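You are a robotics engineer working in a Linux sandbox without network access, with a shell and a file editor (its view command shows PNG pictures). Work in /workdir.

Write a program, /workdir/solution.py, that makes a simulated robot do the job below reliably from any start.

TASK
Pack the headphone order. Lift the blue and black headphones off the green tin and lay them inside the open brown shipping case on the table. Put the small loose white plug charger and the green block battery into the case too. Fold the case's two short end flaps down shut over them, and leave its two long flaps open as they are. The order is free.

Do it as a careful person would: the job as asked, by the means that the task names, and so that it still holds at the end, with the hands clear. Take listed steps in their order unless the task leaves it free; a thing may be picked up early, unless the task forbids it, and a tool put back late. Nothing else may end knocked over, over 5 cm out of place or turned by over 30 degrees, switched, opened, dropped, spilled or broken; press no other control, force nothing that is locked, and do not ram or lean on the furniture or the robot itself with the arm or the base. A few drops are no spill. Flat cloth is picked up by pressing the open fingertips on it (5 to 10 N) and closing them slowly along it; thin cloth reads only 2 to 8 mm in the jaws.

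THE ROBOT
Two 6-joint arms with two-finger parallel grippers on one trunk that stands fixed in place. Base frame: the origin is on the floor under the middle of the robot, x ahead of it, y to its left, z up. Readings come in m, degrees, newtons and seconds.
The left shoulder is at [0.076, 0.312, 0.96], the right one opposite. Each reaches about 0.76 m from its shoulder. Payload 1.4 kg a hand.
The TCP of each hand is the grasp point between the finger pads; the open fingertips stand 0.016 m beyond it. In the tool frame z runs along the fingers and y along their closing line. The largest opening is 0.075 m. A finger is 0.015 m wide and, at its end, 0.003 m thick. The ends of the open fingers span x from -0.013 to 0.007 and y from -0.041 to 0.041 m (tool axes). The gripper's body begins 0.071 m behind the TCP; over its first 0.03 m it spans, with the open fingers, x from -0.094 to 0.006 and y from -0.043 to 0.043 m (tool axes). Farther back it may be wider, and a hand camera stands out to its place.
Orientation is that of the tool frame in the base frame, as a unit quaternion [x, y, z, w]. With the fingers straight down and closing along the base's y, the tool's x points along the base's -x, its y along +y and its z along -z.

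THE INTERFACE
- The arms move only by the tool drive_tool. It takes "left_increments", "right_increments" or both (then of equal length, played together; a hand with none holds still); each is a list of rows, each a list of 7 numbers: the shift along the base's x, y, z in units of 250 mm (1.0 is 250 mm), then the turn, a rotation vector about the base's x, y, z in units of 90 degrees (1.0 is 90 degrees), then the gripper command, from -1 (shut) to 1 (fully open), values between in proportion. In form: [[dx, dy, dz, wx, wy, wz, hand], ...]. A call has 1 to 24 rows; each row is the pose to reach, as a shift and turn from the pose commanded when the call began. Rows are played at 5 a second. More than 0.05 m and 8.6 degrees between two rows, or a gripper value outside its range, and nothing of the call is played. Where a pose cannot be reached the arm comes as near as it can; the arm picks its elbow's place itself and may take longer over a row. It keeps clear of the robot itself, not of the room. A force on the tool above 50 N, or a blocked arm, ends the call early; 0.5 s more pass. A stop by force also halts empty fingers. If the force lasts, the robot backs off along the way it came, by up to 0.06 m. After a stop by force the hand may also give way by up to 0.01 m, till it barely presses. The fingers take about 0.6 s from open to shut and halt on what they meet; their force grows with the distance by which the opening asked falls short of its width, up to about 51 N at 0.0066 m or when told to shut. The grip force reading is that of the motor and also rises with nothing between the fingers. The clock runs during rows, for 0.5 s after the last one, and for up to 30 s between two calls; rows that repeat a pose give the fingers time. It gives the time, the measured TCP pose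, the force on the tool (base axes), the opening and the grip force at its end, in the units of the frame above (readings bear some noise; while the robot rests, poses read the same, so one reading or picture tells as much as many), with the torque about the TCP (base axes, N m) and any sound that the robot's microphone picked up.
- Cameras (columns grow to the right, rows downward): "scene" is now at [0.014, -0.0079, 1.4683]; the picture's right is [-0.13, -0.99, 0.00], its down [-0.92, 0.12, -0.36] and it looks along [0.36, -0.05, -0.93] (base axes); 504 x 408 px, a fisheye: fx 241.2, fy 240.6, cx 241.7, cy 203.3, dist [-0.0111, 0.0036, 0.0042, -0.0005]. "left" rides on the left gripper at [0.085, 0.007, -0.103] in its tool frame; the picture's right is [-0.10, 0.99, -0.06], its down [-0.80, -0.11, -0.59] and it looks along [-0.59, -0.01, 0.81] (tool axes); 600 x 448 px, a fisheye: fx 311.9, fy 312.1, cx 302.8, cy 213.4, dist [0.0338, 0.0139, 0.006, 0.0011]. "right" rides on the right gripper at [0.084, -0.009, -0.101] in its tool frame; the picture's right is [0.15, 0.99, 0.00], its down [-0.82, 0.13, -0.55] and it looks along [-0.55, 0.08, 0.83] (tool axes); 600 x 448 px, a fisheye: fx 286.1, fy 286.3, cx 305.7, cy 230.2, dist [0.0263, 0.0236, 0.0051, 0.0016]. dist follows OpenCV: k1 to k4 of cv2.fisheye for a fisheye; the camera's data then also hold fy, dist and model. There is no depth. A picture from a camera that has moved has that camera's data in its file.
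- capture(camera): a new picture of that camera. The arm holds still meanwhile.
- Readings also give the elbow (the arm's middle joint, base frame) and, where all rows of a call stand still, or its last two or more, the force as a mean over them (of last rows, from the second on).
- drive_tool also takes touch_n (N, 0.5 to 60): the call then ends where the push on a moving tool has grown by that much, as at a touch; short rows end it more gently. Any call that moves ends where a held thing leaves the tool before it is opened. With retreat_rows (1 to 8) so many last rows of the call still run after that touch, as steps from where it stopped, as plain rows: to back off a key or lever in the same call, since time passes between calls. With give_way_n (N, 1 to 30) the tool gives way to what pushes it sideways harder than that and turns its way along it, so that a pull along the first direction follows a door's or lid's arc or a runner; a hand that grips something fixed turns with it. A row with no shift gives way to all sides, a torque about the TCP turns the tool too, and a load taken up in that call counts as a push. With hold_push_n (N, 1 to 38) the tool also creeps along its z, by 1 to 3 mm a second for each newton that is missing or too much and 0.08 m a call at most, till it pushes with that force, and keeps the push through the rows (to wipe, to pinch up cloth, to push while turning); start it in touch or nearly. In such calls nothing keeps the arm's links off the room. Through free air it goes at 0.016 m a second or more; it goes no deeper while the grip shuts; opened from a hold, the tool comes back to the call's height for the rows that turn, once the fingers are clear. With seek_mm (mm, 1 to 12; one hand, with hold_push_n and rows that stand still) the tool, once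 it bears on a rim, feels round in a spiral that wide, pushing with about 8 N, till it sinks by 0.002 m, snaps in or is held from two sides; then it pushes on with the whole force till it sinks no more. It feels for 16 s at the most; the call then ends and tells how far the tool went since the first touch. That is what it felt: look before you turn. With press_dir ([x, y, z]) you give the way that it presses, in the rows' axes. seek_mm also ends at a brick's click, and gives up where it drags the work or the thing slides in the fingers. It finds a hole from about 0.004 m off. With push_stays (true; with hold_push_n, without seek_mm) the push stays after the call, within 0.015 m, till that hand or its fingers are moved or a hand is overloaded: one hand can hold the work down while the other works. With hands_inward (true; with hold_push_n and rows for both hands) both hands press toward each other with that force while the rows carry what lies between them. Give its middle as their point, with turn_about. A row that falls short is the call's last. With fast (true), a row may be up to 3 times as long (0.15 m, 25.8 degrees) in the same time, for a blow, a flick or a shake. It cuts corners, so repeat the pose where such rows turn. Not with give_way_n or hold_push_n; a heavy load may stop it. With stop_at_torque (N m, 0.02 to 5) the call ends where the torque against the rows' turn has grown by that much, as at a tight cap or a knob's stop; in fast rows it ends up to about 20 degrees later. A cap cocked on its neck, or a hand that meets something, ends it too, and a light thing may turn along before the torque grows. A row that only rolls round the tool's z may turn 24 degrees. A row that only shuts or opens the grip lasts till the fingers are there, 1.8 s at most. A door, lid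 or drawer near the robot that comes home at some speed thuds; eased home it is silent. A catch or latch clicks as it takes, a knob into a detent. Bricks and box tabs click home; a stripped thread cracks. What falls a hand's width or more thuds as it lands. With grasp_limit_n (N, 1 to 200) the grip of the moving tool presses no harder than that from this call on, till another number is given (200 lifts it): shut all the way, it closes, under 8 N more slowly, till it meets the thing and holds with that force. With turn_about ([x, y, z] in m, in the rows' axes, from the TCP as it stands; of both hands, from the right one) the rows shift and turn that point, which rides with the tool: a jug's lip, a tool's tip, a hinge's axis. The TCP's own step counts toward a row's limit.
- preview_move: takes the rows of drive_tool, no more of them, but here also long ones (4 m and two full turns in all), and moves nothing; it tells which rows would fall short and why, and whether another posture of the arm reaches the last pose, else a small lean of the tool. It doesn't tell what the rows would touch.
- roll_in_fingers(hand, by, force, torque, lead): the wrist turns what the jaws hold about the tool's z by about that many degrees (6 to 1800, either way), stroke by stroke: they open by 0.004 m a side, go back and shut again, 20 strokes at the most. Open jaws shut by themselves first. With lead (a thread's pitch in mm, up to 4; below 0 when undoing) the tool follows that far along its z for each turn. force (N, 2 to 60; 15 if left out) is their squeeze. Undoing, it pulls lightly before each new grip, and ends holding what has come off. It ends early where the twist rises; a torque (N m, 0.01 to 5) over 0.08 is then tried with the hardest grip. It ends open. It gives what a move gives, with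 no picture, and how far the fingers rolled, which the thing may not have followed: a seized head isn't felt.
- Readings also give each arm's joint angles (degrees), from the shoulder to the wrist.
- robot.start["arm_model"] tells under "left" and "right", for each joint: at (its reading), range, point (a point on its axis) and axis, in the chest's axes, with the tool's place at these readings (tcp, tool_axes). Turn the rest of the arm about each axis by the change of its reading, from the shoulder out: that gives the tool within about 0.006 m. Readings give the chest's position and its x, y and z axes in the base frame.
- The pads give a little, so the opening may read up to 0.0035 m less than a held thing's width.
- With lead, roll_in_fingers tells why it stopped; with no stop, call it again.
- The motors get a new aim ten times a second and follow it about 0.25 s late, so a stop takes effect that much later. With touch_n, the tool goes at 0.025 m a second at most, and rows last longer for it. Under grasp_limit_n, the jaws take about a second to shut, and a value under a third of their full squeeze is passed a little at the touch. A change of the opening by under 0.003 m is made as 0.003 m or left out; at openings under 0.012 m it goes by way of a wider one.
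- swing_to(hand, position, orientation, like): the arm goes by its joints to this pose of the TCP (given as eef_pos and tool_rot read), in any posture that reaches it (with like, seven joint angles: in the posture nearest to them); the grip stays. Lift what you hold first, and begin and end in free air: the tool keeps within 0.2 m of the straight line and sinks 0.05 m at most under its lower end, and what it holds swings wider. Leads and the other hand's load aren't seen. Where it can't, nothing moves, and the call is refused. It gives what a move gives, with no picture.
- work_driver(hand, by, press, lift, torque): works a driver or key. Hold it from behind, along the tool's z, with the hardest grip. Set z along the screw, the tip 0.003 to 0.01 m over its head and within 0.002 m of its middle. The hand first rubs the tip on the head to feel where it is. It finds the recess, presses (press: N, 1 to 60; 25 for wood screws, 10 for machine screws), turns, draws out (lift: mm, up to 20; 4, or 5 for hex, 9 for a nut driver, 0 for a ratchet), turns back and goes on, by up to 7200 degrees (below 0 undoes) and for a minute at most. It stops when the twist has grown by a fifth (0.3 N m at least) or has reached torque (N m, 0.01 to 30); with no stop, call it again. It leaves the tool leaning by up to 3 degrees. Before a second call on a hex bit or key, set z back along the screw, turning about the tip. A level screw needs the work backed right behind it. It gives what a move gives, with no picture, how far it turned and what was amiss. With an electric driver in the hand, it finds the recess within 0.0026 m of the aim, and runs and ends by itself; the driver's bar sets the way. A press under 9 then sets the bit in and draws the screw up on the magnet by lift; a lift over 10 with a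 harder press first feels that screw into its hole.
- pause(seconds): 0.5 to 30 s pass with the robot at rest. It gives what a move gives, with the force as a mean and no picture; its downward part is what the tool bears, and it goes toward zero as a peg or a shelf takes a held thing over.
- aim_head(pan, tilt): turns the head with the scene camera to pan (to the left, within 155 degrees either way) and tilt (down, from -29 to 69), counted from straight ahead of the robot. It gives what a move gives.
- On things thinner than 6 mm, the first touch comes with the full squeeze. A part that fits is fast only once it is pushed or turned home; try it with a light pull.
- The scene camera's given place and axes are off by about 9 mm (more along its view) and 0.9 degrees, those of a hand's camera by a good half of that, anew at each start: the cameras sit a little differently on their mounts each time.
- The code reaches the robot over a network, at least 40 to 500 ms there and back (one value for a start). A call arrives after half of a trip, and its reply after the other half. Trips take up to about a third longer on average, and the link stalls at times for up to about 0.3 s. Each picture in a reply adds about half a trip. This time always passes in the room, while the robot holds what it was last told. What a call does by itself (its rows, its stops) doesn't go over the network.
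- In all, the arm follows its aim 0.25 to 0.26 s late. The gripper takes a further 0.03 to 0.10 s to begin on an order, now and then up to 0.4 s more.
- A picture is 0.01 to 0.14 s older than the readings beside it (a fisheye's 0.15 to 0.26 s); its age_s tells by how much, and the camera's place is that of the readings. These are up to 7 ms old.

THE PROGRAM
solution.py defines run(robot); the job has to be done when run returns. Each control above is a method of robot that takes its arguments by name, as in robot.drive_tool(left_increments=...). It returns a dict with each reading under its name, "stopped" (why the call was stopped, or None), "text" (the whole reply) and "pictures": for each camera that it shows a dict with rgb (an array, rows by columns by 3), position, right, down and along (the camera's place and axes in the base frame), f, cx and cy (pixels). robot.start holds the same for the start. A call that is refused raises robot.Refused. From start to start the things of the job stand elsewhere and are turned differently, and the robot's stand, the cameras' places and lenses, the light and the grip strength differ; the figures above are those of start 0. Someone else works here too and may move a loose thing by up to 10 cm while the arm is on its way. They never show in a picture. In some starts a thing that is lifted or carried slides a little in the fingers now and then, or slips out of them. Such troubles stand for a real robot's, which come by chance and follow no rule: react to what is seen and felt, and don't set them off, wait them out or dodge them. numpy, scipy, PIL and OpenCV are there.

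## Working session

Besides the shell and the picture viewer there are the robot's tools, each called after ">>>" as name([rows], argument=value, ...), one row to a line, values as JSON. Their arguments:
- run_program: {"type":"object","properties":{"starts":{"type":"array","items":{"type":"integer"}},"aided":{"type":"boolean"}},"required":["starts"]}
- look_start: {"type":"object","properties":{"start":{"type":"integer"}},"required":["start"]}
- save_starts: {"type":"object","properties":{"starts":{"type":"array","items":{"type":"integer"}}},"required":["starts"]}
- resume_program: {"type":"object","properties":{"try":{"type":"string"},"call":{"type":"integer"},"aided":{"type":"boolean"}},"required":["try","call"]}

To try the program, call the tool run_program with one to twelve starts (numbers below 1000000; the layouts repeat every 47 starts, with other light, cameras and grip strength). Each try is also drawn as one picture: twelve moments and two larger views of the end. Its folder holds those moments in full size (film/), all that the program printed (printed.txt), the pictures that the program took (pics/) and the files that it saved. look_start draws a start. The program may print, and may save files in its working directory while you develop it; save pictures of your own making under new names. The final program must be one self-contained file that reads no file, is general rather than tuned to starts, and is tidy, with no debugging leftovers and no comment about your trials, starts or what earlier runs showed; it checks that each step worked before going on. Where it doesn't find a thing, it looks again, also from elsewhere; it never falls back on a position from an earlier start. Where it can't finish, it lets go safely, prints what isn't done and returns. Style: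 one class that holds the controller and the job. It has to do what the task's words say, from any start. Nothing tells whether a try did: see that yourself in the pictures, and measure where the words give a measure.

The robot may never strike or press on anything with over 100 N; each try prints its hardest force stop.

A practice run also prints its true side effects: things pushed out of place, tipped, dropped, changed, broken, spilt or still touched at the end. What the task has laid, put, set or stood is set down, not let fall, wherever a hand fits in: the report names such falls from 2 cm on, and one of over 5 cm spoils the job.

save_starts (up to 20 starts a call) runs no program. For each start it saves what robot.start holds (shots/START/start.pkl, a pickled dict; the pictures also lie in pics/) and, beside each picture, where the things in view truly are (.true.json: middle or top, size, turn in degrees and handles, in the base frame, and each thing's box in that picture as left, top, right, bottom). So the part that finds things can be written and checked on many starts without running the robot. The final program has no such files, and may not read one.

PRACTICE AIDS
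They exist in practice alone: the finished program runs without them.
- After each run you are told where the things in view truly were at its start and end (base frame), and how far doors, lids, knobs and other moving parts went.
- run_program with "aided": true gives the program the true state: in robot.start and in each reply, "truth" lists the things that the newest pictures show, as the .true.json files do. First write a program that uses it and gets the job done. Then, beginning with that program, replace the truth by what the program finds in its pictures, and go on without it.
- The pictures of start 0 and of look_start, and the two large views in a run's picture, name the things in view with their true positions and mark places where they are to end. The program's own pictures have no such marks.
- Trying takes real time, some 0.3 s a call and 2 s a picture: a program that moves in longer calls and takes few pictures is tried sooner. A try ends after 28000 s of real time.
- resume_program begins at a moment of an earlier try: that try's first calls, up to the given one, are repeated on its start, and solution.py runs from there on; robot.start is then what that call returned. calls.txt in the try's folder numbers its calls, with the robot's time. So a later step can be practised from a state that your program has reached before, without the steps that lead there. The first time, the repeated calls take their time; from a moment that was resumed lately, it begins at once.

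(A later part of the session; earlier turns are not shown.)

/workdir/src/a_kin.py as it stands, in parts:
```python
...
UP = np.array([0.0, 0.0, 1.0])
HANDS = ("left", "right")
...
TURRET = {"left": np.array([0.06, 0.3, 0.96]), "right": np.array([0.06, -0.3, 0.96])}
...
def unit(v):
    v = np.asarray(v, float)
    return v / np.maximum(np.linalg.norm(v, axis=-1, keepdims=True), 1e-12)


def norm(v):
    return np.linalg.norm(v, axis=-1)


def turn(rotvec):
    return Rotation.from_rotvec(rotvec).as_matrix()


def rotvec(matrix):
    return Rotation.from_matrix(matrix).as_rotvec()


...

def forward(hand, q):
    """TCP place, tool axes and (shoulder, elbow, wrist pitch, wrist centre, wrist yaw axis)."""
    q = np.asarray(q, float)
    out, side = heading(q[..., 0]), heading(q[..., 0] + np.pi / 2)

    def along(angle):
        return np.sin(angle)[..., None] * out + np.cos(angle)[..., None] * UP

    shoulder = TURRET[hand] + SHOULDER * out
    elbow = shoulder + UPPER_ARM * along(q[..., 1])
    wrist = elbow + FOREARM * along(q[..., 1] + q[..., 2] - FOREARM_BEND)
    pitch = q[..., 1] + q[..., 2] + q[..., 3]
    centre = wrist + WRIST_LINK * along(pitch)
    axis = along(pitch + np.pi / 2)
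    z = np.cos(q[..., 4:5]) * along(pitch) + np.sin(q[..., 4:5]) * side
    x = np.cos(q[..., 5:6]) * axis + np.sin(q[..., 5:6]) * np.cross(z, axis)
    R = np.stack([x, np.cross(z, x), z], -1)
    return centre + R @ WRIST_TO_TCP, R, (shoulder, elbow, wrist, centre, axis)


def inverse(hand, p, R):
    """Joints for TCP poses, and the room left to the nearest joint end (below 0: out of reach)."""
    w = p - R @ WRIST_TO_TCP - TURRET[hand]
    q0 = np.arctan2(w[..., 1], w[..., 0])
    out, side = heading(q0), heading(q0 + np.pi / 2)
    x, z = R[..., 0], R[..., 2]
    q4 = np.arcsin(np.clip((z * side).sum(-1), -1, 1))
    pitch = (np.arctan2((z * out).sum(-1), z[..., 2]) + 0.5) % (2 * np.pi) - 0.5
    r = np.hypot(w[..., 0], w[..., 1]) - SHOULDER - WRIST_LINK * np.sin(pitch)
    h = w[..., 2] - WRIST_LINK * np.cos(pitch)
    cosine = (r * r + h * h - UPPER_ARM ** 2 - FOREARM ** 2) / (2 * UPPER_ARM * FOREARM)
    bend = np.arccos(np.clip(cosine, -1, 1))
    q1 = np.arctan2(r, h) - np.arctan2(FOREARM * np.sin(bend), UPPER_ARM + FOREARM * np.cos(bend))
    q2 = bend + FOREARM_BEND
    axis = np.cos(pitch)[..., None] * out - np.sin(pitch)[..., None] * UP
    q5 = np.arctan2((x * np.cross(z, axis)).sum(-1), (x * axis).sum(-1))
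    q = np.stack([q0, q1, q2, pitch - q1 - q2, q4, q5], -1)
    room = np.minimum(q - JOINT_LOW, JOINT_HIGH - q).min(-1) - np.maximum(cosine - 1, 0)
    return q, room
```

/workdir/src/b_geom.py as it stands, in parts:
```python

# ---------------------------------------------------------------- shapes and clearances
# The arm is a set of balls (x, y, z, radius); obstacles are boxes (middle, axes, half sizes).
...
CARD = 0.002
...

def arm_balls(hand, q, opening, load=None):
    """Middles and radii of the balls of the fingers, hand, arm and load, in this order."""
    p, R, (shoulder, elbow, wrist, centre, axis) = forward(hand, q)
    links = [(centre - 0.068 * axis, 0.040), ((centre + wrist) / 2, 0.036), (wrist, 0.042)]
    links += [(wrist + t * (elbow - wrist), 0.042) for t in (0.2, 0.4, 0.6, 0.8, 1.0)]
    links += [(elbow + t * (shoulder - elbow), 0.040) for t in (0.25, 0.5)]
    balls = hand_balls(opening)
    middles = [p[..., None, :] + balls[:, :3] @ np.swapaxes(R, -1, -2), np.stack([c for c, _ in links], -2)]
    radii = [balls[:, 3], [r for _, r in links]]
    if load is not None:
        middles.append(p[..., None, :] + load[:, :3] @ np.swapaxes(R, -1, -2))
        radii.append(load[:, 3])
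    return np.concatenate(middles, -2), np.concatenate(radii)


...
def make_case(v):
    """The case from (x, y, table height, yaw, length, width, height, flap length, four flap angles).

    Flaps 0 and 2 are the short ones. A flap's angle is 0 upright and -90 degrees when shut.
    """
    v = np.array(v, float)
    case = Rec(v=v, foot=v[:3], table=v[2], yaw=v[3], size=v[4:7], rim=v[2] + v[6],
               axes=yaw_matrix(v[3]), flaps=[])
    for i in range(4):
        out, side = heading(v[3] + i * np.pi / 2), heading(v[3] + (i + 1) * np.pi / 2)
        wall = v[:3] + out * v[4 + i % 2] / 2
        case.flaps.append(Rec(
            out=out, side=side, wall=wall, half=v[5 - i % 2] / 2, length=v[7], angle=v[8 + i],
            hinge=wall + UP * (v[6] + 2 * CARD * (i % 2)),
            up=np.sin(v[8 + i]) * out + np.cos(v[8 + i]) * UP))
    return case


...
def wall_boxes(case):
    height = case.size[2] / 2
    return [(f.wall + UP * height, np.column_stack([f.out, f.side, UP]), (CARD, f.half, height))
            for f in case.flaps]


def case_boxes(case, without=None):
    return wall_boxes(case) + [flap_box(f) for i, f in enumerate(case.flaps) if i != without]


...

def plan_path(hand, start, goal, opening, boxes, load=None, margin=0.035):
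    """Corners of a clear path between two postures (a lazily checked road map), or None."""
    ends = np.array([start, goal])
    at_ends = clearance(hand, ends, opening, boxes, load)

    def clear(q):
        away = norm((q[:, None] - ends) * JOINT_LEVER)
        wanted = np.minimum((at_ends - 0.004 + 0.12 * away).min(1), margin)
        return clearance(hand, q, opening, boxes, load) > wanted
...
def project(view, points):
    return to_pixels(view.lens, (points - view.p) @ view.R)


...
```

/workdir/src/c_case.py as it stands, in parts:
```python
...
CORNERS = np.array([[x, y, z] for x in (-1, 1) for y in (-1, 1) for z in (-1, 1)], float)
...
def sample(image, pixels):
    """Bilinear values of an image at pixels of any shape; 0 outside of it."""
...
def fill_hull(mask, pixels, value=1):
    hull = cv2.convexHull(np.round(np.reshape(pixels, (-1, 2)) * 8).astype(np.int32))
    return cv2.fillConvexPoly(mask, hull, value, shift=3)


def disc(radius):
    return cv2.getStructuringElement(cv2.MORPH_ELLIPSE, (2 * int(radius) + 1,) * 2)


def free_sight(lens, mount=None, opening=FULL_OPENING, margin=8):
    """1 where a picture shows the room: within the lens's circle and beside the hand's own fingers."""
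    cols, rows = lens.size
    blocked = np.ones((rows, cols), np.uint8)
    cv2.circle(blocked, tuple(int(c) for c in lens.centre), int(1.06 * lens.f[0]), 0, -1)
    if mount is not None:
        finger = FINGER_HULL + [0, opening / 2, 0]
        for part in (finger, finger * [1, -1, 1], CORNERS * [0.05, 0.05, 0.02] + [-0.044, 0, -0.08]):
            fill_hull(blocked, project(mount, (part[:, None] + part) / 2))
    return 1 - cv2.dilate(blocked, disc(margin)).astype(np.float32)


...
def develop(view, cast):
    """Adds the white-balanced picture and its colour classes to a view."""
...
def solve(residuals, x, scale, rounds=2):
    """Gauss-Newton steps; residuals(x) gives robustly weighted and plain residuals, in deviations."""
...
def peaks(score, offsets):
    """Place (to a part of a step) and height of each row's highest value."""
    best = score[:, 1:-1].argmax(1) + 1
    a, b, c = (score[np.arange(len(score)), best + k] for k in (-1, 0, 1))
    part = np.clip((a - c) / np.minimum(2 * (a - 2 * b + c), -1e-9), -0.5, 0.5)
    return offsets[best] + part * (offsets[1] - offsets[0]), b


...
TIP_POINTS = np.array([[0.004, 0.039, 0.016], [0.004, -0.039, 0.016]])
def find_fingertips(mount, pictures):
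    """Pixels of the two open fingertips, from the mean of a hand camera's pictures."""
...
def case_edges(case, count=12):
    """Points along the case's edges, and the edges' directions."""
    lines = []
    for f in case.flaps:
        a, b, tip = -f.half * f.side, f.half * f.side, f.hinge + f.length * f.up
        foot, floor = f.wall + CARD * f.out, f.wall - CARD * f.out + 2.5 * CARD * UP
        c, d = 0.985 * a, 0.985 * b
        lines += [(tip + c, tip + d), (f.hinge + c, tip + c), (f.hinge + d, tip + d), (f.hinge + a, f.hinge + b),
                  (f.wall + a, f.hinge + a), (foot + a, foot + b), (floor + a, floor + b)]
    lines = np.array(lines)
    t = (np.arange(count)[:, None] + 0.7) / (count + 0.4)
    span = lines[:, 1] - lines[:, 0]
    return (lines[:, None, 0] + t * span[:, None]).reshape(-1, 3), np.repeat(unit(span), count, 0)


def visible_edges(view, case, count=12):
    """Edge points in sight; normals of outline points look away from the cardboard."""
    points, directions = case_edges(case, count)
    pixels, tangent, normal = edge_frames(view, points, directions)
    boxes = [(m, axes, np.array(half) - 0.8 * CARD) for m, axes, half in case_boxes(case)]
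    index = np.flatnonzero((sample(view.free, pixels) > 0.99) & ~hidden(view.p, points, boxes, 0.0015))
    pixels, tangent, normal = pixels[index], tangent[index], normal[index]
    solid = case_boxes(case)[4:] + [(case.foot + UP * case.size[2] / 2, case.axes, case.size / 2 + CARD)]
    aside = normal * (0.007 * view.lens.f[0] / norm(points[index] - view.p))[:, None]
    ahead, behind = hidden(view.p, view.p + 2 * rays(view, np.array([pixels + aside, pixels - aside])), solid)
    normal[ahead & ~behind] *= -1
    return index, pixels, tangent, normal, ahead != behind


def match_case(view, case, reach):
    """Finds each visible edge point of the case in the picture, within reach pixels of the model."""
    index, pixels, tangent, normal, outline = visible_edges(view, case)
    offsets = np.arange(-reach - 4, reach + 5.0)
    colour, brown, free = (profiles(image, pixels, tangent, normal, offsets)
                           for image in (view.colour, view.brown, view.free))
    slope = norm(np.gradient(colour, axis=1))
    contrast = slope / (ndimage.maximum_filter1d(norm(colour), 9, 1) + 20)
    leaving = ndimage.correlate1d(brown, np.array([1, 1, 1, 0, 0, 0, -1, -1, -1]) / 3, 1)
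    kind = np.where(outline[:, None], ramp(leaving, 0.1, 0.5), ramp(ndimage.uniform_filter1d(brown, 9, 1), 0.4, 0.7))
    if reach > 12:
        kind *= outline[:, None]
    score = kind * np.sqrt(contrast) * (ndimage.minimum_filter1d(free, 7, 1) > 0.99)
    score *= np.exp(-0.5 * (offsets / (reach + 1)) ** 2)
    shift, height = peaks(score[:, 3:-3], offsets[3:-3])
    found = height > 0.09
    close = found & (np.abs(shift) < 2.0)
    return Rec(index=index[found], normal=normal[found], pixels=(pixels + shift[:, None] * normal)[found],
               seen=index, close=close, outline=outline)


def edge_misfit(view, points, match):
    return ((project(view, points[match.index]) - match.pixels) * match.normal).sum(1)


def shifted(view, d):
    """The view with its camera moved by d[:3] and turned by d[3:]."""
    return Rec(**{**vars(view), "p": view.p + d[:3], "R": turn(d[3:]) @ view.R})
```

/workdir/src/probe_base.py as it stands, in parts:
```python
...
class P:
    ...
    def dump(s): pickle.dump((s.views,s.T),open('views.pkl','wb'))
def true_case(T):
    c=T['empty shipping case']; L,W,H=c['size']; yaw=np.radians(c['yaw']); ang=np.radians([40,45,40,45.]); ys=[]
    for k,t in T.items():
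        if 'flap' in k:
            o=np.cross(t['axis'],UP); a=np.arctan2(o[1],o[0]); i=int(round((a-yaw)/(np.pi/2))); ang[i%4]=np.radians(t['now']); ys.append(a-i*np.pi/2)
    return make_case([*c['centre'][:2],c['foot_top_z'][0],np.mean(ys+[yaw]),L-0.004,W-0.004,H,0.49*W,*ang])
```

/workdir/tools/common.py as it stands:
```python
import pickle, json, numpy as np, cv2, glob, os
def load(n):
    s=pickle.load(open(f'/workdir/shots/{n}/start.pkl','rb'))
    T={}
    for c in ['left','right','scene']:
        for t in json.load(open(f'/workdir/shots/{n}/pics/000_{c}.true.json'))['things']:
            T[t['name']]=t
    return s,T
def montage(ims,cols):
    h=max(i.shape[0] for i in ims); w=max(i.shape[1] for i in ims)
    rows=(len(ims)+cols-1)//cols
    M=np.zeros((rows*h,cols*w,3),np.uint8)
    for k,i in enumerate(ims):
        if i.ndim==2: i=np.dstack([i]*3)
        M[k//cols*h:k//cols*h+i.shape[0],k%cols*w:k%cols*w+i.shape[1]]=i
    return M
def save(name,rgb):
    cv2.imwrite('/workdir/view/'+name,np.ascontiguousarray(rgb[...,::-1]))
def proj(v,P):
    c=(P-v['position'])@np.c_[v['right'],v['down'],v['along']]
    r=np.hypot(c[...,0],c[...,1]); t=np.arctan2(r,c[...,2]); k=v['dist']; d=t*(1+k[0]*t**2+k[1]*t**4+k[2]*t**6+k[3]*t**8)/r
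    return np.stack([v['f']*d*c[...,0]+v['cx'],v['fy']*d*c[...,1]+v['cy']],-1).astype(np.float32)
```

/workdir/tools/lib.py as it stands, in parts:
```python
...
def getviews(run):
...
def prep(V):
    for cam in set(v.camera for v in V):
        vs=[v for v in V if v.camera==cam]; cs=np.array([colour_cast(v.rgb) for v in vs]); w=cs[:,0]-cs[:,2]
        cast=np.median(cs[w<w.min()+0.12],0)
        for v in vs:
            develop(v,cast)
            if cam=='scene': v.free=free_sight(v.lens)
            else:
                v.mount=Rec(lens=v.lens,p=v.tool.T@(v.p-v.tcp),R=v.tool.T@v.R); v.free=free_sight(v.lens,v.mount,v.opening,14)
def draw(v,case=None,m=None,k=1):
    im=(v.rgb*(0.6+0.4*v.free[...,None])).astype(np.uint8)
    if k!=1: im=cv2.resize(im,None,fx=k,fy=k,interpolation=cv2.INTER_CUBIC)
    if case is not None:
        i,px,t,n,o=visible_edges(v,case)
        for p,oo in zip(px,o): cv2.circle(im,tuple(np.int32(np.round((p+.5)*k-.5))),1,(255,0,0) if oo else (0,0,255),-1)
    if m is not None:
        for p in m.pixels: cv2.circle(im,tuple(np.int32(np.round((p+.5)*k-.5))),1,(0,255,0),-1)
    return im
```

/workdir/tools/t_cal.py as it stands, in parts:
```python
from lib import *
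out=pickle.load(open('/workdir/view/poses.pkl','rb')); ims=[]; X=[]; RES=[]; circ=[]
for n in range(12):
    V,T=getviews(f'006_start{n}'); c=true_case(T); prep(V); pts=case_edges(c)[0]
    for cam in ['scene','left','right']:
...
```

View /workdir/view/m.png

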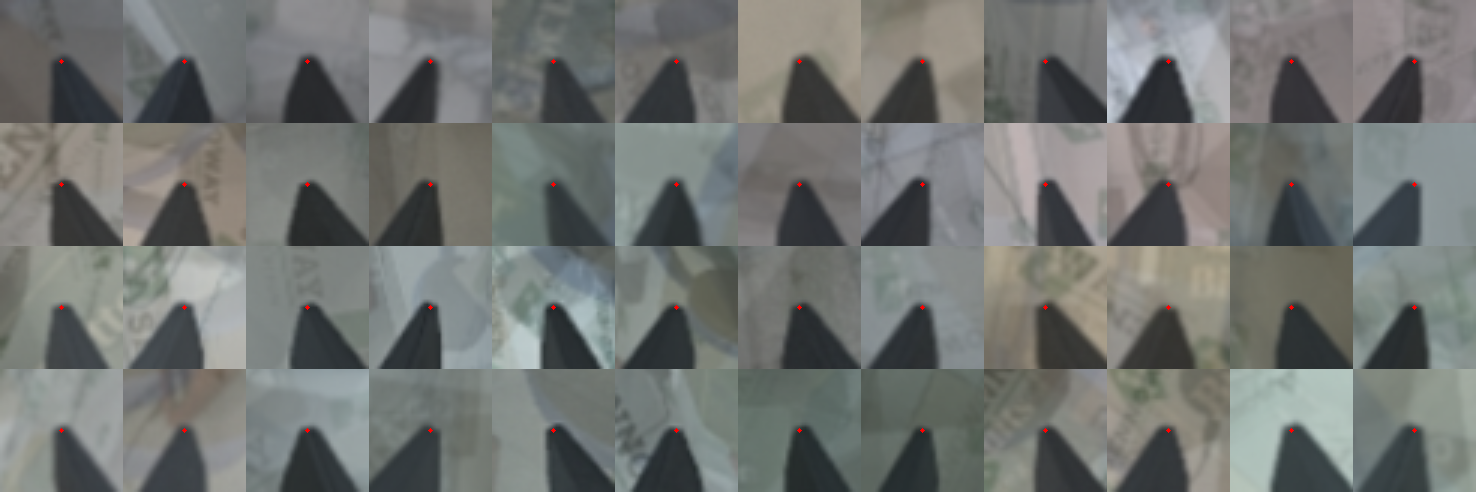

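```bash
cd /workdir && cat > tools/t_cal2.py <<'E'
from lib import *
out=pickle.load(open('/workdir/view/poses.pkl','rb')); D=[]
for n in range(12):
    V,T=getviews(f'006_start{n}'); c=true_case(T); prep(V); pts=case_edges(c)[0]
    for h in HANDS:
        vs=[(v,o) for v,o in zip(V,out[n]) if v.camera==h]; mt=vs[0][0].mount
        tips=find_fingertips(mt,[v.rgb for v,o in vs])
        vs=[(v,o) for v,o in vs if o[4]>70]
        D.append((h,mt,tips,pts,[match_case(shifted(v,o[2]),c,3) for v,o in vs],[inverse(h,v.tcp,v.tool)[0] for v,o in vs],[(v.p+o[2][:3],turn(o[2][3:])@v.R) for v,o in vs]))
for name,lam,sj,st,sr in [('joint',1,0,0,0),('joint+t',1,0,.01,0),('lam.5',.5,0,0,0),('lam.3',.3,0,0,0),('lam0',0,0,0,0),('lam0+t',0,0,.005,0),('lam.3+t',.3,0,.005,0),('lam0+j',0,.01,0,0),('lam0+j+t',0,.01,.005,0),('lam0+t+r',0,0,.005,.03)]:
    X=[];RES=[];cost=0;TE=[]
    for h,mt,tips,pts,ms,qs,tr in D:
        def cams(x):
            m=shifted(mt,x[6:12]); r=[]; q=np.array(qs)
            p0=forward(h,q)[0]; p,R,_=forward(h,q+x[:6]); p=forward(h,q+x[12:18])[0]+lam*(p-p0)+x[18:21]; R=turn(x[21:24])@R
            return m,[Rec(lens=mt.lens,p=a+b@m.p,R=b@m.R) for a,b in zip(p,R)],p-p0
        sd=np.r_[np.radians([1.5,1.5,1.5,2,2,2]),[0.004]*3,[0.006]*3,[sj]*6,[st]*3,[sr]*3]+1e-6
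        def res(x):
            m,r,_=cams(x)
            return np.concatenate([edge_misfit(w,pts,mm) for w,mm in zip(r,ms)])/6,np.r_[x/sd,(project(m,TIP_POINTS)-tips).ravel()/2]
        x=solve(res,np.zeros(len(sd)),sd,10); m,r,te=cams(x); X.append(x); TE+=list(te); a,b=res(x); cost+=(0.36*np.log(1+(a/.6)**2)).sum()+b@b
        RES+=[np.r_[1000*(t[0]-w.p),np.degrees(rotvec(t[1]@w.R.T))] for w,t in zip(r,tr)]
    X=np.array(X); print(name,round(cost),np.sqrt(np.mean(np.square(RES),0)).round(2),'q',np.degrees(X[:,:6]).mean(0).round(1),np.degrees(X[:,:6]).std(0).round(1),'tcp',(1000*np.mean(TE,0)).round(1),(1000*np.std(TE,0)).round(1),'m',(1000*X[:,6:9].mean(0)).round(1),(1000*X[:,6:9].std(0)).round(1))
E
cd tools && time python3 t_cal2.py
```

```text
joint 947 [4.38 4.29 3.36 0.56 0.58 0.38] q [-0.2  0.3 -0.3  0.8  0.2 -0.7] [0.8 1.1 1.  1.6 1.6 1.7] tcp [-0.7 -0.9 -3.1] [2.9 3.7 6.1] m [-0.8  1.3  0.9] [4.5 3.1 4.6]
joint+t 685 [3.7  3.61 2.98 0.5  0.54 0.27] q [-0.1  0.1 -0.   0.9  0.2 -0.6] [0.6 0.5 0.5 1.8 1.6 1.7] tcp [-0.1 -0.8 -4. ] [4.3 4.5 6.2] m [-0.8  1.3  0.7] [4.1 3.1 4.3]
lam.5 969 [4.66 4.42 4.09 0.58 0.62 0.42] q [-0.3  0.4  0.1  0.6  0.2 -0.8] [1.1 1.3 0.7 1.1 1.8 1.7] tcp [-0.2 -0.6 -2.6] [2.3 2.6 4.6] m [-0.8  1.3  0.9] [4.5 3.1 4.5]
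lam.3 1029 [4.87 5.04 4.86 0.65 0.66 0.46] q [-0.3  0.5  0.3  0.4  0.2 -0.8] [1.1 1.4 0.6 0.8 1.8 1.7] tcp [-0.1 -0.5 -2.1] [1.7 1.7 3.6] m [-0.8  1.4  1. ] [4.5 3.1 4.5]
lam0 1295 [5.5  6.74 7.43 0.9  0.75 0.51] q [-0.4  0.4  0.4  0.6  0.2 -0.9] [0.8 0.6 0.6 1.1 1.6 1.8] tcp [ 0. -0. -0.] [0. 0. 0.] m [-1.2  1.5  1.6] [4.6 3.2 4.8]
lam0+t 909 [4.55 4.36 4.79 0.62 0.67 0.35] q [-0.2  0.3  0.3  0.5  0.3 -0.7] [0.8 0.6 0.6 1.1 1.8 1.8] tcp [-0.3 -0.7 -3.2] [4.2 3.8 4.1] m [-0.8  1.4  0.9] [4.2 3.2 4.2]
lam.3+t 808 [4.3  3.92 4.07 0.56 0.65 0.31] q [-0.2  0.2  0.4  0.5  0.3 -0.7] [0.8 0.6 0.7 1.4 1.8 1.8] tcp [-0.1 -0.7 -3.3] [4.2 3.7 4.4] m [-0.8  1.4  0.8] [4.1 3.2 4.2]
lam0+j 934 [4.21 4.3  4.42 0.58 0.64 0.33] q [-0.2  0.3  0.3  0.5  0.3 -0.8] [0.9 0.6 0.6 1.  1.8 1.8] tcp [-0.2 -0.8 -2.7] [3.  3.8 3.8] m [-0.9  1.4  0.9] [4.4 3.1 4.3]
lam0+j+t 798 [4.16 3.86 4.05 0.55 0.64 0.31] q [-0.2  0.3  0.3  0.5  0.3 -0.7] [0.8 0.6 0.6 1.  1.8 1.8] tcp [-0.1 -0.7 -3.5] [4.2 4.  4.5] m [-0.8  1.4  0.8] [4.1 3.2 4.2]
lam0+t+r 845 [4.06 4.27 4.42 0.63 0.58 0.31] q [-0.1  0.4  0.4  0.6  0.4 -0.7] [0.4 0.7 0.7 1.2 1.7 1.7] tcp [-0.8 -0.6 -3.7] [3.8 3.7 4.5] m [-0.8  1.4  0.9] [4.2 3.2 4.2]
real	0m26.308s
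user	0m26.126s
sys	0m0.216s
```

```bash
cd /workdir && cat > tools/t_cal3.py <<'E'
from lib import *
out=pickle.load(open('/workdir/view/poses.pkl','rb')); D=[]
names='inS inL lenS lenL hzS hzL hoS hoL cornerIn cornerOut foot floorIn floorZ inflate inflpx cx cy pzS pzL poS poL'.split()
def edges(case,g,eye,count=12):
    lines=[]
    for i,f in enumerate(case.flaps):
        j=i%2; a=-f.half*f.side; hinge=f.hinge+g[17+j]*UP+g[19+j]*f.out; tip=hinge+(f.length+g[2+j])*f.up; c=0.985*a+g[j]*f.side; h=hinge+g[4+j]*UP+g[6+j]*f.out
        foot,floor=f.wall+(CARD+g[10])*f.out,f.wall-(CARD+g[11])*f.out+(2.5*CARD+g[12])*UP
        outside=(eye-f.wall-a)@f.out>0 or (eye-f.wall-a)@f.side<0; k=(f.out-f.side)*(g[9] if outside else g[8])
        lines+=[(tip+c,tip-c),(hinge+c,tip+c),(hinge-c,tip-c),(h+a,h-a),(f.wall+a+k,f.hinge+a+k),(foot+a,foot-a),(floor+a,floor-a)]
    lines=np.array(lines); t=(np.arange(count)[:,None]+0.7)/(count+0.4); span=lines[:,1]-lines[:,0]
    return (lines[:,None,0]+t*span[:,None]).reshape(-1,3)
for n in range(12):
    V,T=getviews(f'006_start{n}'); c=true_case(T); prep(V)
    for v,o in zip(V,out[n]):
        if o[4]>100 and n!=1:
            w=shifted(v,o[2]); m=match_case(w,c,4); m.o=m.outline[np.isin(m.seen,m.index)]
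            D.append([Rec(lens=w.lens,p=w.p,R=w.R),c,m,np.zeros(6)])
g=np.zeros(len(names))
def res(d,g,x):
    v,c,m,_=d; w=shifted(v,x); P=edges(c,g,v.p)
    return edge_misfit(w,P,m)+m.o*(g[13]*w.lens.f[0]/norm(P[m.index]-v.p)+g[14]*1000)+m.normal@g[15:17]*1000
for it in range(6):
    A=np.eye(len(g))*1e6; b=g*1e6; keep=[]; rs=[]
    for d in D:
        r=res(d,g,d[3]); w=1/np.sqrt(1+(r/0.8)**2); rs.append(r)
        Jg=np.array([res(d,g+e,d[3])-r for e in np.eye(len(g))*1e-5]).T*1e5*w[:,None]; Jx=np.array([res(d,g,d[3]+e)-r for e in np.eye(6)*1e-5]).T*1e5*w[:,None]
        Pi=np.linalg.pinv(Jx); Jr=Jg-Jx@Pi@Jg; A+=Jr.T@Jr; b=b+Jr.T@(r*w); keep.append((Pi,Jg,r*w))
    dg=-np.linalg.solve(A,b); g=g+dg
    for d,(Pi,Jg,r) in zip(D,keep): d[3]=d[3]-Pi@(r+Jg@dg)
    r=np.concatenate(rs); print(it,np.median(np.abs(r)),r.std())
print({k:round(x*1000,2) for k,x in zip(names,g)})
kind=np.concatenate([(d[2].index//12)%14 for d in D]); o=np.concatenate([d[2].o for d in D])
for k in range(14): print(k,[(s.sum(),np.percentile(r[s],[15,50,85]).round(1)) for s in [(kind==k)&o,(kind==k)&~o] if s.sum()>10])
E
cd tools && time python3 t_cal3.py
```

```text
0 0.38198986649512745 0.9533660870287918
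1 0.2544904232273003 0.7796289029761858
2 0.2278515768185961 0.7630887890288445
3 0.2204110919489621 0.7634414205646769
4 0.21880500731448452 0.7650194188059969
5 0.21840513580386223 0.7663560751644316
{'inS': 3.77, 'inL': 0.22, 'lenS': -0.55, 'lenL': -0.27, 'hzS': 0.12, 'hzL': -0.2, 'hoS': -1.16, 'hoL': 0.07, 'cornerIn': 0.18, 'cornerOut': 0.74, 'foot': -1.11, 'floorIn': -0.38, 'floorZ': -2.06, 'inflate': 1.41, 'inflpx': -0.11, 'cx': -0.05, 'cy': -0.01, 'pzS': -0.04, 'pzL': -0.14, 'poS': 0.82, 'poL': -0.35}
0 [(1283, array([-0.7,  0. ,  0.5])), (86, array([-0.8,  0.3,  0.9]))]
1 [(1344, array([-0.4,  0. ,  0.4])), (115, array([-0.8, -0. ,  0.2]))]
2 [(1315, array([-0.5,  0. ,  0.3])), (139, array([-0.3,  0.3,  0.6]))]
3 [(1686, array([-0.2,  0. ,  0.3]))]
4 [(199, array([-0.7, -0.1,  0.2])), (832, array([-1.1, -0. ,  0.8]))]
5 [(177, array([-0.2,  0. ,  0.3])), (18, array([-0.1,  0. ,  0.1]))]
6 [(1402, array([-0.3, -0. ,  0.2]))]
7 [(1393, array([-0.8, -0. ,  0.4])), (70, array([-0.2,  0.1,  0.3]))]
8 [(1397, array([-0.3,  0. ,  0.3])), (77, array([-0.4,  0.2,  0.4]))]
9 [(1484, array([-0.4,  0. ,  0.3])), (93, array([-0.4, -0.2,  0.7]))]
10 [(1855, array([-0.5, -0. ,  0.4]))]
11 [(168, array([-0.9,  0. ,  0.4])), (786, array([-0.7,  0.1,  1. ]))]
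12 [(152, array([-0.1,  0. ,  0.3])), (22, array([-0.2,  0.2,  0.5]))]
13 [(1267, array([-0.2,  0. ,  0.3]))]
real	0m5.569s
user	0m5.408s
sys	0m0.160s
```

```bash
cd /workdir && python3 - <<'E'
import re
s=open('src/a_kin.py').read()
s=s.replace("def forward(hand, q)","def forward(base, q)").replace("def inverse(hand, p, R)","def inverse(base, p, R)").replace("shoulder = TURRET[hand] +","shoulder = base +").replace("WRIST_TO_TCP - TURRET[hand]","WRIST_TO_TCP - base")
open('src/a_kin.py','w').write(s)
s=open('src/b_geom.py').read()
for f in ['arm_balls','forward','clearance','plan_path']: s=s.replace(f+'(hand,',f+'(base,')
s=s.replace('''            out=out, side=side, wall=wall, half=v[5 - i % 2] / 2, length=v[7], angle=v[8 + i],
            hinge=wall + UP * (v[6] + 2 * CARD * (i % 2)),
''','''            out=out, side=side, wall=wall, corner=corner, length=v[7], angle=v[8 + i],
            half=0.985 * corner - (0 if i % 2 else 2 * CARD),
            hinge=wall + UP * v[6] + CARD * (2 * UP if i % 2 else 0.3 * out),
''').replace("        wall = v[:3] + out * v[4 + i % 2] / 2\n","        wall, corner = v[:3] + out * v[4 + i % 2] / 2, v[5 - i % 2] / 2\n").replace("(CARD, f.half, height)","(CARD, f.corner, height)")
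open('src/b_geom.py','w').write(s)
s=open('src/c_case.py').read()
s=s.replace('''        a, b, tip = -f.half * f.side, f.half * f.side, f.hinge + f.length * f.up
        foot, floor = f.wall + CARD * f.out, f.wall - CARD * f.out + 2.5 * CARD * UP
        c, d = 0.985 * a, 0.985 * b
        lines += [(tip + c, tip + d), (f.hinge + c, tip + c), (f.hinge + d, tip + d), (f.hinge + a, f.hinge + b),
                  (f.wall + a, f.hinge + a), (foot + a, foot + b), (floor + a, floor + b)]
''','''        a, b, tip = f.corner * f.side, f.half * f.side, f.hinge + f.length * f.up
        foot, floor = f.wall + 0.5 * CARD * f.out, f.wall + CARD * (1.5 * UP - 0.8 * f.out)
        lines += [(tip - b, tip + b), (f.hinge - b, tip - b), (f.hinge + b, tip + b), (f.hinge - a, f.hinge + a),
                  (f.wall - a, f.hinge - a), (foot - a, foot + a), (floor - a, floor + a)]
''').replace("int(1.06 * lens.f[0])","int((1.1 if mount is None else 1.2) * lens.f[0])")
s=s.replace('''    found = height > 0.09
''','''    shift -= outline * 0.65 * CARD * scale
    found = height > 0.09
''').replace("    aside = normal * (0.007 * view.lens.f[0] / norm(points[index] - view.p))[:, None]","    scale = view.lens.f[0] / norm(points[index] - view.p)\n    aside = normal * 0.007 * scale[:, None]").replace("normal, ahead != behind","normal, ahead != behind, scale").replace("normal, outline = visible_edges","normal, outline, scale = visible_edges")
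s+='''

def agreement(match):
    """Share of the case's visible edge points that the picture shows where the model has them."""
    return match.close.sum() / (len(match.close) + 10)


def carton_misfit(v):
    """How far a case is from a usual carton, whose flaps are half as long as it is wide."""
    return np.array([(v[5] / v[4] - 0.8) / 0.04, (v[6] / v[4] - 0.37) / 0.03, (v[7] / v[5] - 0.5) / 0.015])


def fit_case(views, case, freedom, reaches):
    """The case that suits the views best, each of its numbers within about its freedom of the given one."""
    start, freedom = case.v, np.asarray(freedom) + 1e-6
    for reach in reaches:
        matches = [match_case(view, case, reach) for view in views]

        def residuals(v):
            points = case_edges(make_case(v))[0]
            edges = np.concatenate([edge_misfit(view, points, m) for view, m in zip(views, matches)])
            return edges / (reach / 2), np.r_[(v - start) / freedom, carton_misfit(v)]

        case = make_case(solve(residuals, case.v, freedom, 1))
    return case, np.mean([agreement(match_case(view, case, 3)) for view in views])


def search_case(view, known=None):
    """Finds the case in a head picture. Without a known case, its distance is only a guess."""
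    table = 0.76 if known is None else known.table
    xs, ys = np.meshgrid(np.arange(0.1, 1.15, 0.005), np.arange(-0.9, 0.9, 0.005))
    level = np.dstack([xs, ys, np.full_like(xs, table + 0.13)])
    brown = (sample(view.brown * view.free, project(view, level)) > 0.5).astype(np.uint8)
    labels, count = ndimage.label(cv2.morphologyEx(brown, cv2.MORPH_OPEN, disc(5)))
    areas = np.bincount(labels.ravel())[1:] * 0.005 ** 2
    best = (None, 0.0)
    for label in np.argsort(-areas)[:3]:
        if areas[label] < 0.03 or best[1] > 0.8:
            break
        middle = level[labels == label + 1].mean(0)
        size = 0.79 * np.sqrt(areas[label]) * np.array([1, 0.8, 0.37, 0.4]) if known is None else known.v[4:8]
        freedom = np.r_[0.1, 0.1, 0, 0.5, np.full(4, 0.05 if known is None else 0), 0.4, 0.1, 0.4, 0.1]
        angles = np.radians([35, 45, 35, 45]) if known is None else known.v[8:]
        yaws = np.radians(np.arange(0, 180, 15)) if known is None else known.yaw + np.radians([-30, -10, 10, 30])
        for yaw in yaws:
            guess = make_case(np.r_[middle[:2], table, yaw, size, angles])
            best = max(best, fit_case([view], guess, freedom, (20, 20, 14, 14, 8, 8, 5, 5, 3)), key=lambda b: b[1])
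    return best


def case_at_height(case, eye, table):
    """The case on a table of another height that looks the same from the eye."""
    factor = (eye[2] - table) / (eye[2] - case.table)
    return make_case(np.r_[eye + factor * (case.foot - eye), case.yaw, factor * case.v[4:8], case.v[8:]])


def place_by_case(view, case, shift, angle):
    """The view with its camera put where the case's edges say, within about a shift and an angle."""
    points, freedom, d = case_edges(case)[0], np.repeat([shift, angle], 3), np.zeros(6)
    for reach in (40, 40, 25, 15, 8, 8, 4, 3) if angle > 0.03 else (14, 8, 4, 3):
        match = match_case(shifted(view, d), case, reach)
        d = solve(lambda x: (edge_misfit(shifted(view, x), points, match) / (reach / 2), x / freedom), d, freedom)
    return shifted(view, d)


# ---------------------------------------------------------------- calibration
# A hand's numbers: six joint offsets, a shift of its base, a shift and a turn of its camera's mount.
ARM_FREEDOM = np.r_[np.radians([0.6, 0.6, 0.6, 2, 2, 2]), np.repeat([0.008, 0.004, 0.006], 3)]
HEAD_FREEDOM = np.array([0.005, 0.005, 0.009, 0.009, 0.009, 0.009])
VIEW_FREEDOM = np.repeat([0.0015, 0.004], 3)
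WORKING_POSTURE = np.radians([0, 20, 90, 60, 0, 0])


def place_view(view, calibration):
    """Sets where a view's camera truly was, from what was read and from the calibration."""
    x = calibration[view.camera]
    if view.camera == "scene":
        p, R = view.read.p + view.read.R @ x[:3], view.read.R @ turn(x[3:])
    else:
        tcp, tool, _ = forward(TURRET[view.camera] + x[6:9], view.q + x[:6])
        p, R = tcp + tool @ (view.read.p + x[9:12]), tool @ turn(x[12:]) @ view.read.R
    view.p, view.R = p + view.slack[:3], turn(view.slack[3:]) @ R
    return view


def past_boxes(view, boxes, margin=3):
    """1 where a view's picture is free of the boxes and of the hand."""
    covered = np.zeros(view.free.shape, np.uint8)
    for middle, axes, half in boxes:
        half, long_axis = np.asarray(half), np.eye(3)[np.argmax(half)]
        for part in np.linspace(-0.8, 0.8, 5):
            corners = middle + ((CORNERS * (1 - 0.8 * long_axis) + part * long_axis) * half) @ axes.T
            points = ((corners[:, None] + corners) / 2).reshape(-1, 3)
            points = points[unit(points - view.p) @ view.R[:, 2] > 0.1]
            if len(points):
                fill_hull(covered, project(view, points))
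    return view.free * (1 - cv2.dilate(covered, disc(margin)))


def level_grid(middle, reach, height, step):
    xs, ys = np.meshgrid(*(np.arange(c - reach, c + reach, step) for c in middle[:2]))
    return np.dstack([xs, ys, np.full_like(xs, height)])


def table_print(view, case):
    """The table's printed pattern as seen from straight above, and where the view shows it."""
    grid = level_grid(case.foot, 0.7, case.table, 0.002)
    pixels = project(view, grid)
    seen = (sample(past_boxes(view, case_boxes(case), 6) * (1 - view.brown), pixels) > 0.9)
    seen &= unit(view.p - grid)[..., 2] > 0.4
    image = np.log(sample(view.grey, pixels) + 30)
    image = cv2.GaussianBlur(image, (0, 0), 1.2) - cv2.GaussianBlur(image, (0, 0), 7)
    return Rec(grid=grid, image=image, seen=cv2.erode(seen.astype(np.uint8), disc(12)))


def match_print(a, b, print_a, print_b):
    """Directions, in each camera's axes, to the marks on the table that two views share."""
    corners = cv2.goodFeaturesToTrack(print_a.image, 80, 0.03, 12, mask=print_a.seen & print_b.seen, blockSize=9)
    pairs, half, reach = [], 11, 12
    for col, row in ([] if corners is None else corners.reshape(-1, 2).astype(int).tolist()):
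        patch = cv2.getRectSubPix(print_a.image, (2 * half + 1,) * 2, (col, row))
        field = cv2.getRectSubPix(print_b.image, (2 * (half + reach) + 1,) * 2, (col, row))
        score = cv2.matchTemplate(field, patch, cv2.TM_CCOEFF_NORMED)
        r, c = np.unravel_index(score.argmax(), score.shape)
        if score[r, c] > 0.85 and patch.std() > 0.04 and 0 < min(r, c) and max(r, c) < 2 * reach:
            shift, _ = peaks(np.array([score[r], score[:, c]]), np.arange(-reach, reach + 1.0) * 0.002)
            pairs.append([print_a.grid[row, col], print_b.grid[row, col] + np.r_[shift, 0]])
    pairs = np.reshape(pairs, (-1, 2, 3))
    return unit(pairs[:, 0] - a.p) @ a.R, unit(pairs[:, 1] - b.p) @ b.R


def print_misfit(a, b, ray_a, ray_b, table):
    """How far apart two views put the marks that they share, about in pixels."""
    ends = []
    for view, ray in ((a, ray_a @ a.R.T), (b, ray_b @ b.R.T)):
        ends.append(view.p + ray * ((table - view.p[2]) / ray[:, 2:]))
    spread = norm(ends[0] - a.p) ** 2 / (a.p[2] - table) + norm(ends[1] - b.p) ** 2 / (b.p[2] - table)
    return ((ends[0] - ends[1])[:, :2] * (2 * a.lens.f[0] / spread)[:, None]).ravel()


def adjust(views, links, tips, case, calibration):
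    """Fits the case, the table's height and the errors of arms and cameras to all views at once."""
    cameras = ("scene",) + HANDS
    start = np.concatenate([case.v] + [calibration[c] for c in cameras] + [view.slack for view in views])
    freedom = np.concatenate([np.full(12, 0.1), HEAD_FREEDOM, ARM_FREEDOM, ARM_FREEDOM] + [VIEW_FREEDOM] * len(views))

    def unpack(x):
        errors = dict(zip(cameras, np.split(x[12:48], [6, 21])))
        for view, slack in zip(views, x[48:].reshape(-1, 6)):
            view.slack = slack
            place_view(view, errors)
        return make_case(x[:12]), errors

    def residuals(x):
        model, errors = unpack(x)
        points = case_edges(model)[0]
        robust = [edge_misfit(view, points, view.match) / 1.5 for view in views]
        robust += [print_misfit(*link, model.table) / 2.0 for link in links]
        plain = [x[12:] / freedom[12:], carton_misfit(x)]
        for hand, (mount, pixels) in tips.items():
            e = errors[hand]
            plain.append((project(shifted(mount, e[9:]), TIP_POINTS) - pixels).ravel() / 1.5)
            tcp = forward(TURRET[hand], WORKING_POSTURE + np.outer([0, 1], e[:6]))[0]
            plain.append((tcp[1] + e[6:9] - tcp[0]) / 0.006)
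        return np.concatenate(robust), np.concatenate(plain)

    return unpack(solve(residuals, start, freedom, 3))
'''
open('src/c_case.py','w').write(s)
s=open('tools/lib.py').read()
s=s.replace("i,px,t,n,o=","i,px,t,n,o,_=").replace("            develop(v,cast)\n","            develop(v,cast); v.slack=np.zeros(6); v.read=Rec(lens=v.lens,p=v.p,R=v.R)\n").replace("v.free=free_sight(v.lens,v.mount,v.opening,14)","v.free=free_sight(v.lens,v.mount,v.opening,14); v.read=v.mount; v.q=inverse(TURRET[cam],v.tcp,v.tool)[0]")
open('tools/lib.py','w').write(s)
E
cat > tools/t_ba.py <<'E'
from lib import *
for n in map(int,sys.argv[1:]):
    V,T=getviews(f'006_start{n}'); tc=true_case(T); prep(V); t0=time.time()
    case,ag=search_case(V[0]); t1=time.time()
    cal={'scene':np.zeros(6),'left':np.zeros(15),'right':np.zeros(15)}
    tips={h:([v for v in V if v.camera==h][0].read,find_fingertips([v for v in V if v.camera==h][0].read,[v.rgb for v in V if v.camera==h][:3])) for h in HANDS}
    V[0].match=match_case(V[0],case,3); views=[V[0]]; links=[]; ags=[]
    cv=[v for v in V if v.tag=='case']
    for k,v in enumerate(cv):
        place_view(v,cal)
        if k==0:
            opts=[]
            for z in (0.70,0.76,0.82):
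                c=case_at_height(case,V[0].p,z); w=place_by_case(v,c,0.03,0.07); m=match_case(w,c,3); opts.append((agreement(m)-norm(w.p-v.p),c))
            case=max(opts,key=lambda o:o[0])[1]
        v.match=match_case(place_by_case(v,case,0.03,0.07),case,3); views.append(v); ags.append(agreement(v.match))
        case,cal=adjust(views,links,tips,case,cal)
        for w in views: w.match=match_case(w,case,3)
    def rep(tag):
        d=case.v-tc.v; fl=round(d[3]/np.pi)%2; d[3]=(d[3]+np.pi/2)%np.pi-np.pi/2; d[8:]=np.roll(case.v[8:],2*fl)-tc.v[8:]
        sl=np.array([v.slack for v in views])
        print(n,tag,(d[:3]*1000).round(),np.degrees(d[3]).round(1),(d[4:8]*1000).round(),np.degrees(d[8:]).round(),'slack',(1000*norm(sl[:,:3])).max().round(1),np.degrees(norm(sl[:,3:])).max().round(2),'t %.1f %.1f'%(t1-t0,time.time()-t1))
    rep('%.2f %.2f'%(ag,min(ags)))
    for v in V[2:]:
        if v.tag!='case': place_view(v,cal); v.match=match_case(place_by_case(v,case,0.004,0.012),case,3); views.append(v)
    for v in views: v.print=table_print(v,case)
    for i,a in enumerate(views):
        for b in views[:1]+views[max(1,i-3):i] if i else []:
            ra,rb=match_print(a,b,a.print,b.print)
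            if len(ra)>=4: links.append((a,b,ra,rb))
    r0=np.concatenate([print_misfit(*l,case.table) for l in links])
    case,cal=adjust(views,links,tips,case,cal); case,cal=adjust(views,links,tips,case,cal)
    r1=np.concatenate([print_misfit(*l,case.table) for l in links]); rep('links %d %.2f %.2f'%(len(r0)//2,np.median(abs(r0)),np.median(abs(r1))))
    place_view(V[1],cal)
    pickle.dump((case.v,cal,[(v.p,v.R,v.slack) for v in V]),open(f'/workdir/runs/006_start{n}/ba.pkl','wb'))
E
cd tools && (python3 t_ba.py 0 1 2 3 4 5 > /tmp/a.txt & python3 t_ba.py 6 7 8 9 10 11 > /tmp/b.txt; wait; cat /tmp/a.txt /tmp/b.txt)
```

```text
0 0.95 0.86 [3. 1. 4.] 0.2 [-1. -2. -2. -0.] [ 0. -0.  1. -0.] slack 0.8 0.22 t 0.6 1.5
0 links 554 0.62 0.18 [ 1. -2.  1.] -0.1 [-0. -1. -1. -0.] [ 0. -0.  1. -1.] slack 1.9 0.33 t 0.6 5.1
1 0.89 0.86 [-2.  1.  8.] 0.2 [-3. -2. -3. -1.] [ 1. -1.  1.  0.] slack 1.4 0.28 t 0.6 1.5
1 links 405 1.11 0.26 [-5. -1.  3.] 0.1 [-1. -1. -1. -0.] [ 0.  0.  0. -0.] slack 1.6 0.35 t 0.6 4.6
2 0.85 0.76 [ 1. -1.  1.] 0.1 [ 0. -0. -2. -0.] [-0.  0. 20. -1.] slack 2.1 0.4 t 0.6 1.5
2 links 1118 0.87 0.23 [1. 1. 1.] 0.3 [ 1. -0. -2. -0.] [-1. -0. 20. -0.] slack 5.6 0.9 t 0.6 5.3
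3 0.95 0.88 [2. 1. 3.] 0.6 [-4. -2. -2. -1.] [ 0. -1. -0. -1.] slack 1.2 0.26 t 0.6 1.5
3 links 413 0.50 0.27 [1. 0. 1.] 0.4 [-2. -1. -1. -0.] [ 0. -1. -0. -0.] slack 1.8 0.53 t 0.6 4.7
4 0.91 0.88 [-1. -1.  3.] 0.2 [-1. -0. -1.  0.] [ 0.  0.  1. -0.] slack 1.4 0.21 t 0.6 1.5
4 links 346 1.08 0.28 [-2.  1.  2.] 0.0 [-1.  0. -0.  0.] [ 0. -0.  0. -0.] slack 2.3 0.33 t 0.6 4.7
5 0.85 0.80 [ 4. -1.  9.] -0.0 [-7. -6. -4. -2.] [-23.  -2.   0.  -0.] slack 1.3 0.28 t 0.6 1.5
5 links 364 0.55 0.20 [ 5. -3.  3.] -0.2 [-3. -3. -3. -0.] [-23.  -2.  -0.  -0.] slack 1.5 0.31 t 0.6 4.7
6 0.93 0.84 [-0.  2.  6.] 0.0 [-4. -3. -1. -2.] [1. 1. 0. 1.] slack 1.2 0.38 t 0.6 1.5
6 links 468 0.78 0.22 [-1.  2.  2.] 0.1 [-2. -1. -0. -1.] [ 1.  0. -0.  0.] slack 2.4 0.43 t 0.6 5.4
7 0.93 0.79 [-1.  3.  3.] 0.1 [-3. -1. -1. -0.] [ 0. -1.  0.  0.] slack 1.3 0.28 t 0.7 1.5
7 links 532 0.63 0.29 [-0.  2.  1.] 0.1 [-1.  0. -1.  0.] [-0. -1.  0.  0.] slack 2.0 0.39 t 0.7 5.1
8 0.90 0.90 [-2.  2.  6.] 0.4 [-3. -2. -2. -1.] [ 0.  0. -1. -1.] slack 1.2 0.2 t 0.7 1.6
8 links 244 1.09 0.33 [-2.  1.  1.] 0.1 [-1. -0. -1. -0.] [ 0.  1. -0. -0.] slack 2.4 0.36 t 0.7 4.8
9 0.95 0.86 [ 3. -2.  3.] -0.1 [-4. -5. -2. -1.] [ 0. -0.  0.  0.] slack 1.8 0.22 t 0.7 1.6
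9 links 402 1.06 0.31 [ 3. -0. -0.] 0.0 [-3. -3. -1. -0.] [ 0. -0.  0. -0.] slack 2.8 0.4 t 0.7 5.1
10 0.93 0.85 [2. 1. 5.] -0.0 [-3. -3. -2. -1.] [-1. -1.  1. -0.] slack 1.9 0.3 t 0.7 1.5
10 links 450 0.88 0.27 [2. 1. 3.] 0.2 [-1. -1. -1. -0.] [-1. -1.  1. -0.] slack 2.2 0.45 t 0.7 4.9
11 0.95 0.83 [1. 2. 5.] -0.1 [-2. -2. -1. -1.] [-0. -0.  0.  0.] slack 1.0 0.13 t 0.7 1.6
11 links 633 0.57 0.29 [-1.  3.  4.] -0.0 [-1. -1. -1. -1.] [-0. -1.  1.  0.] slack 1.7 0.32 t 0.7 5.1
```

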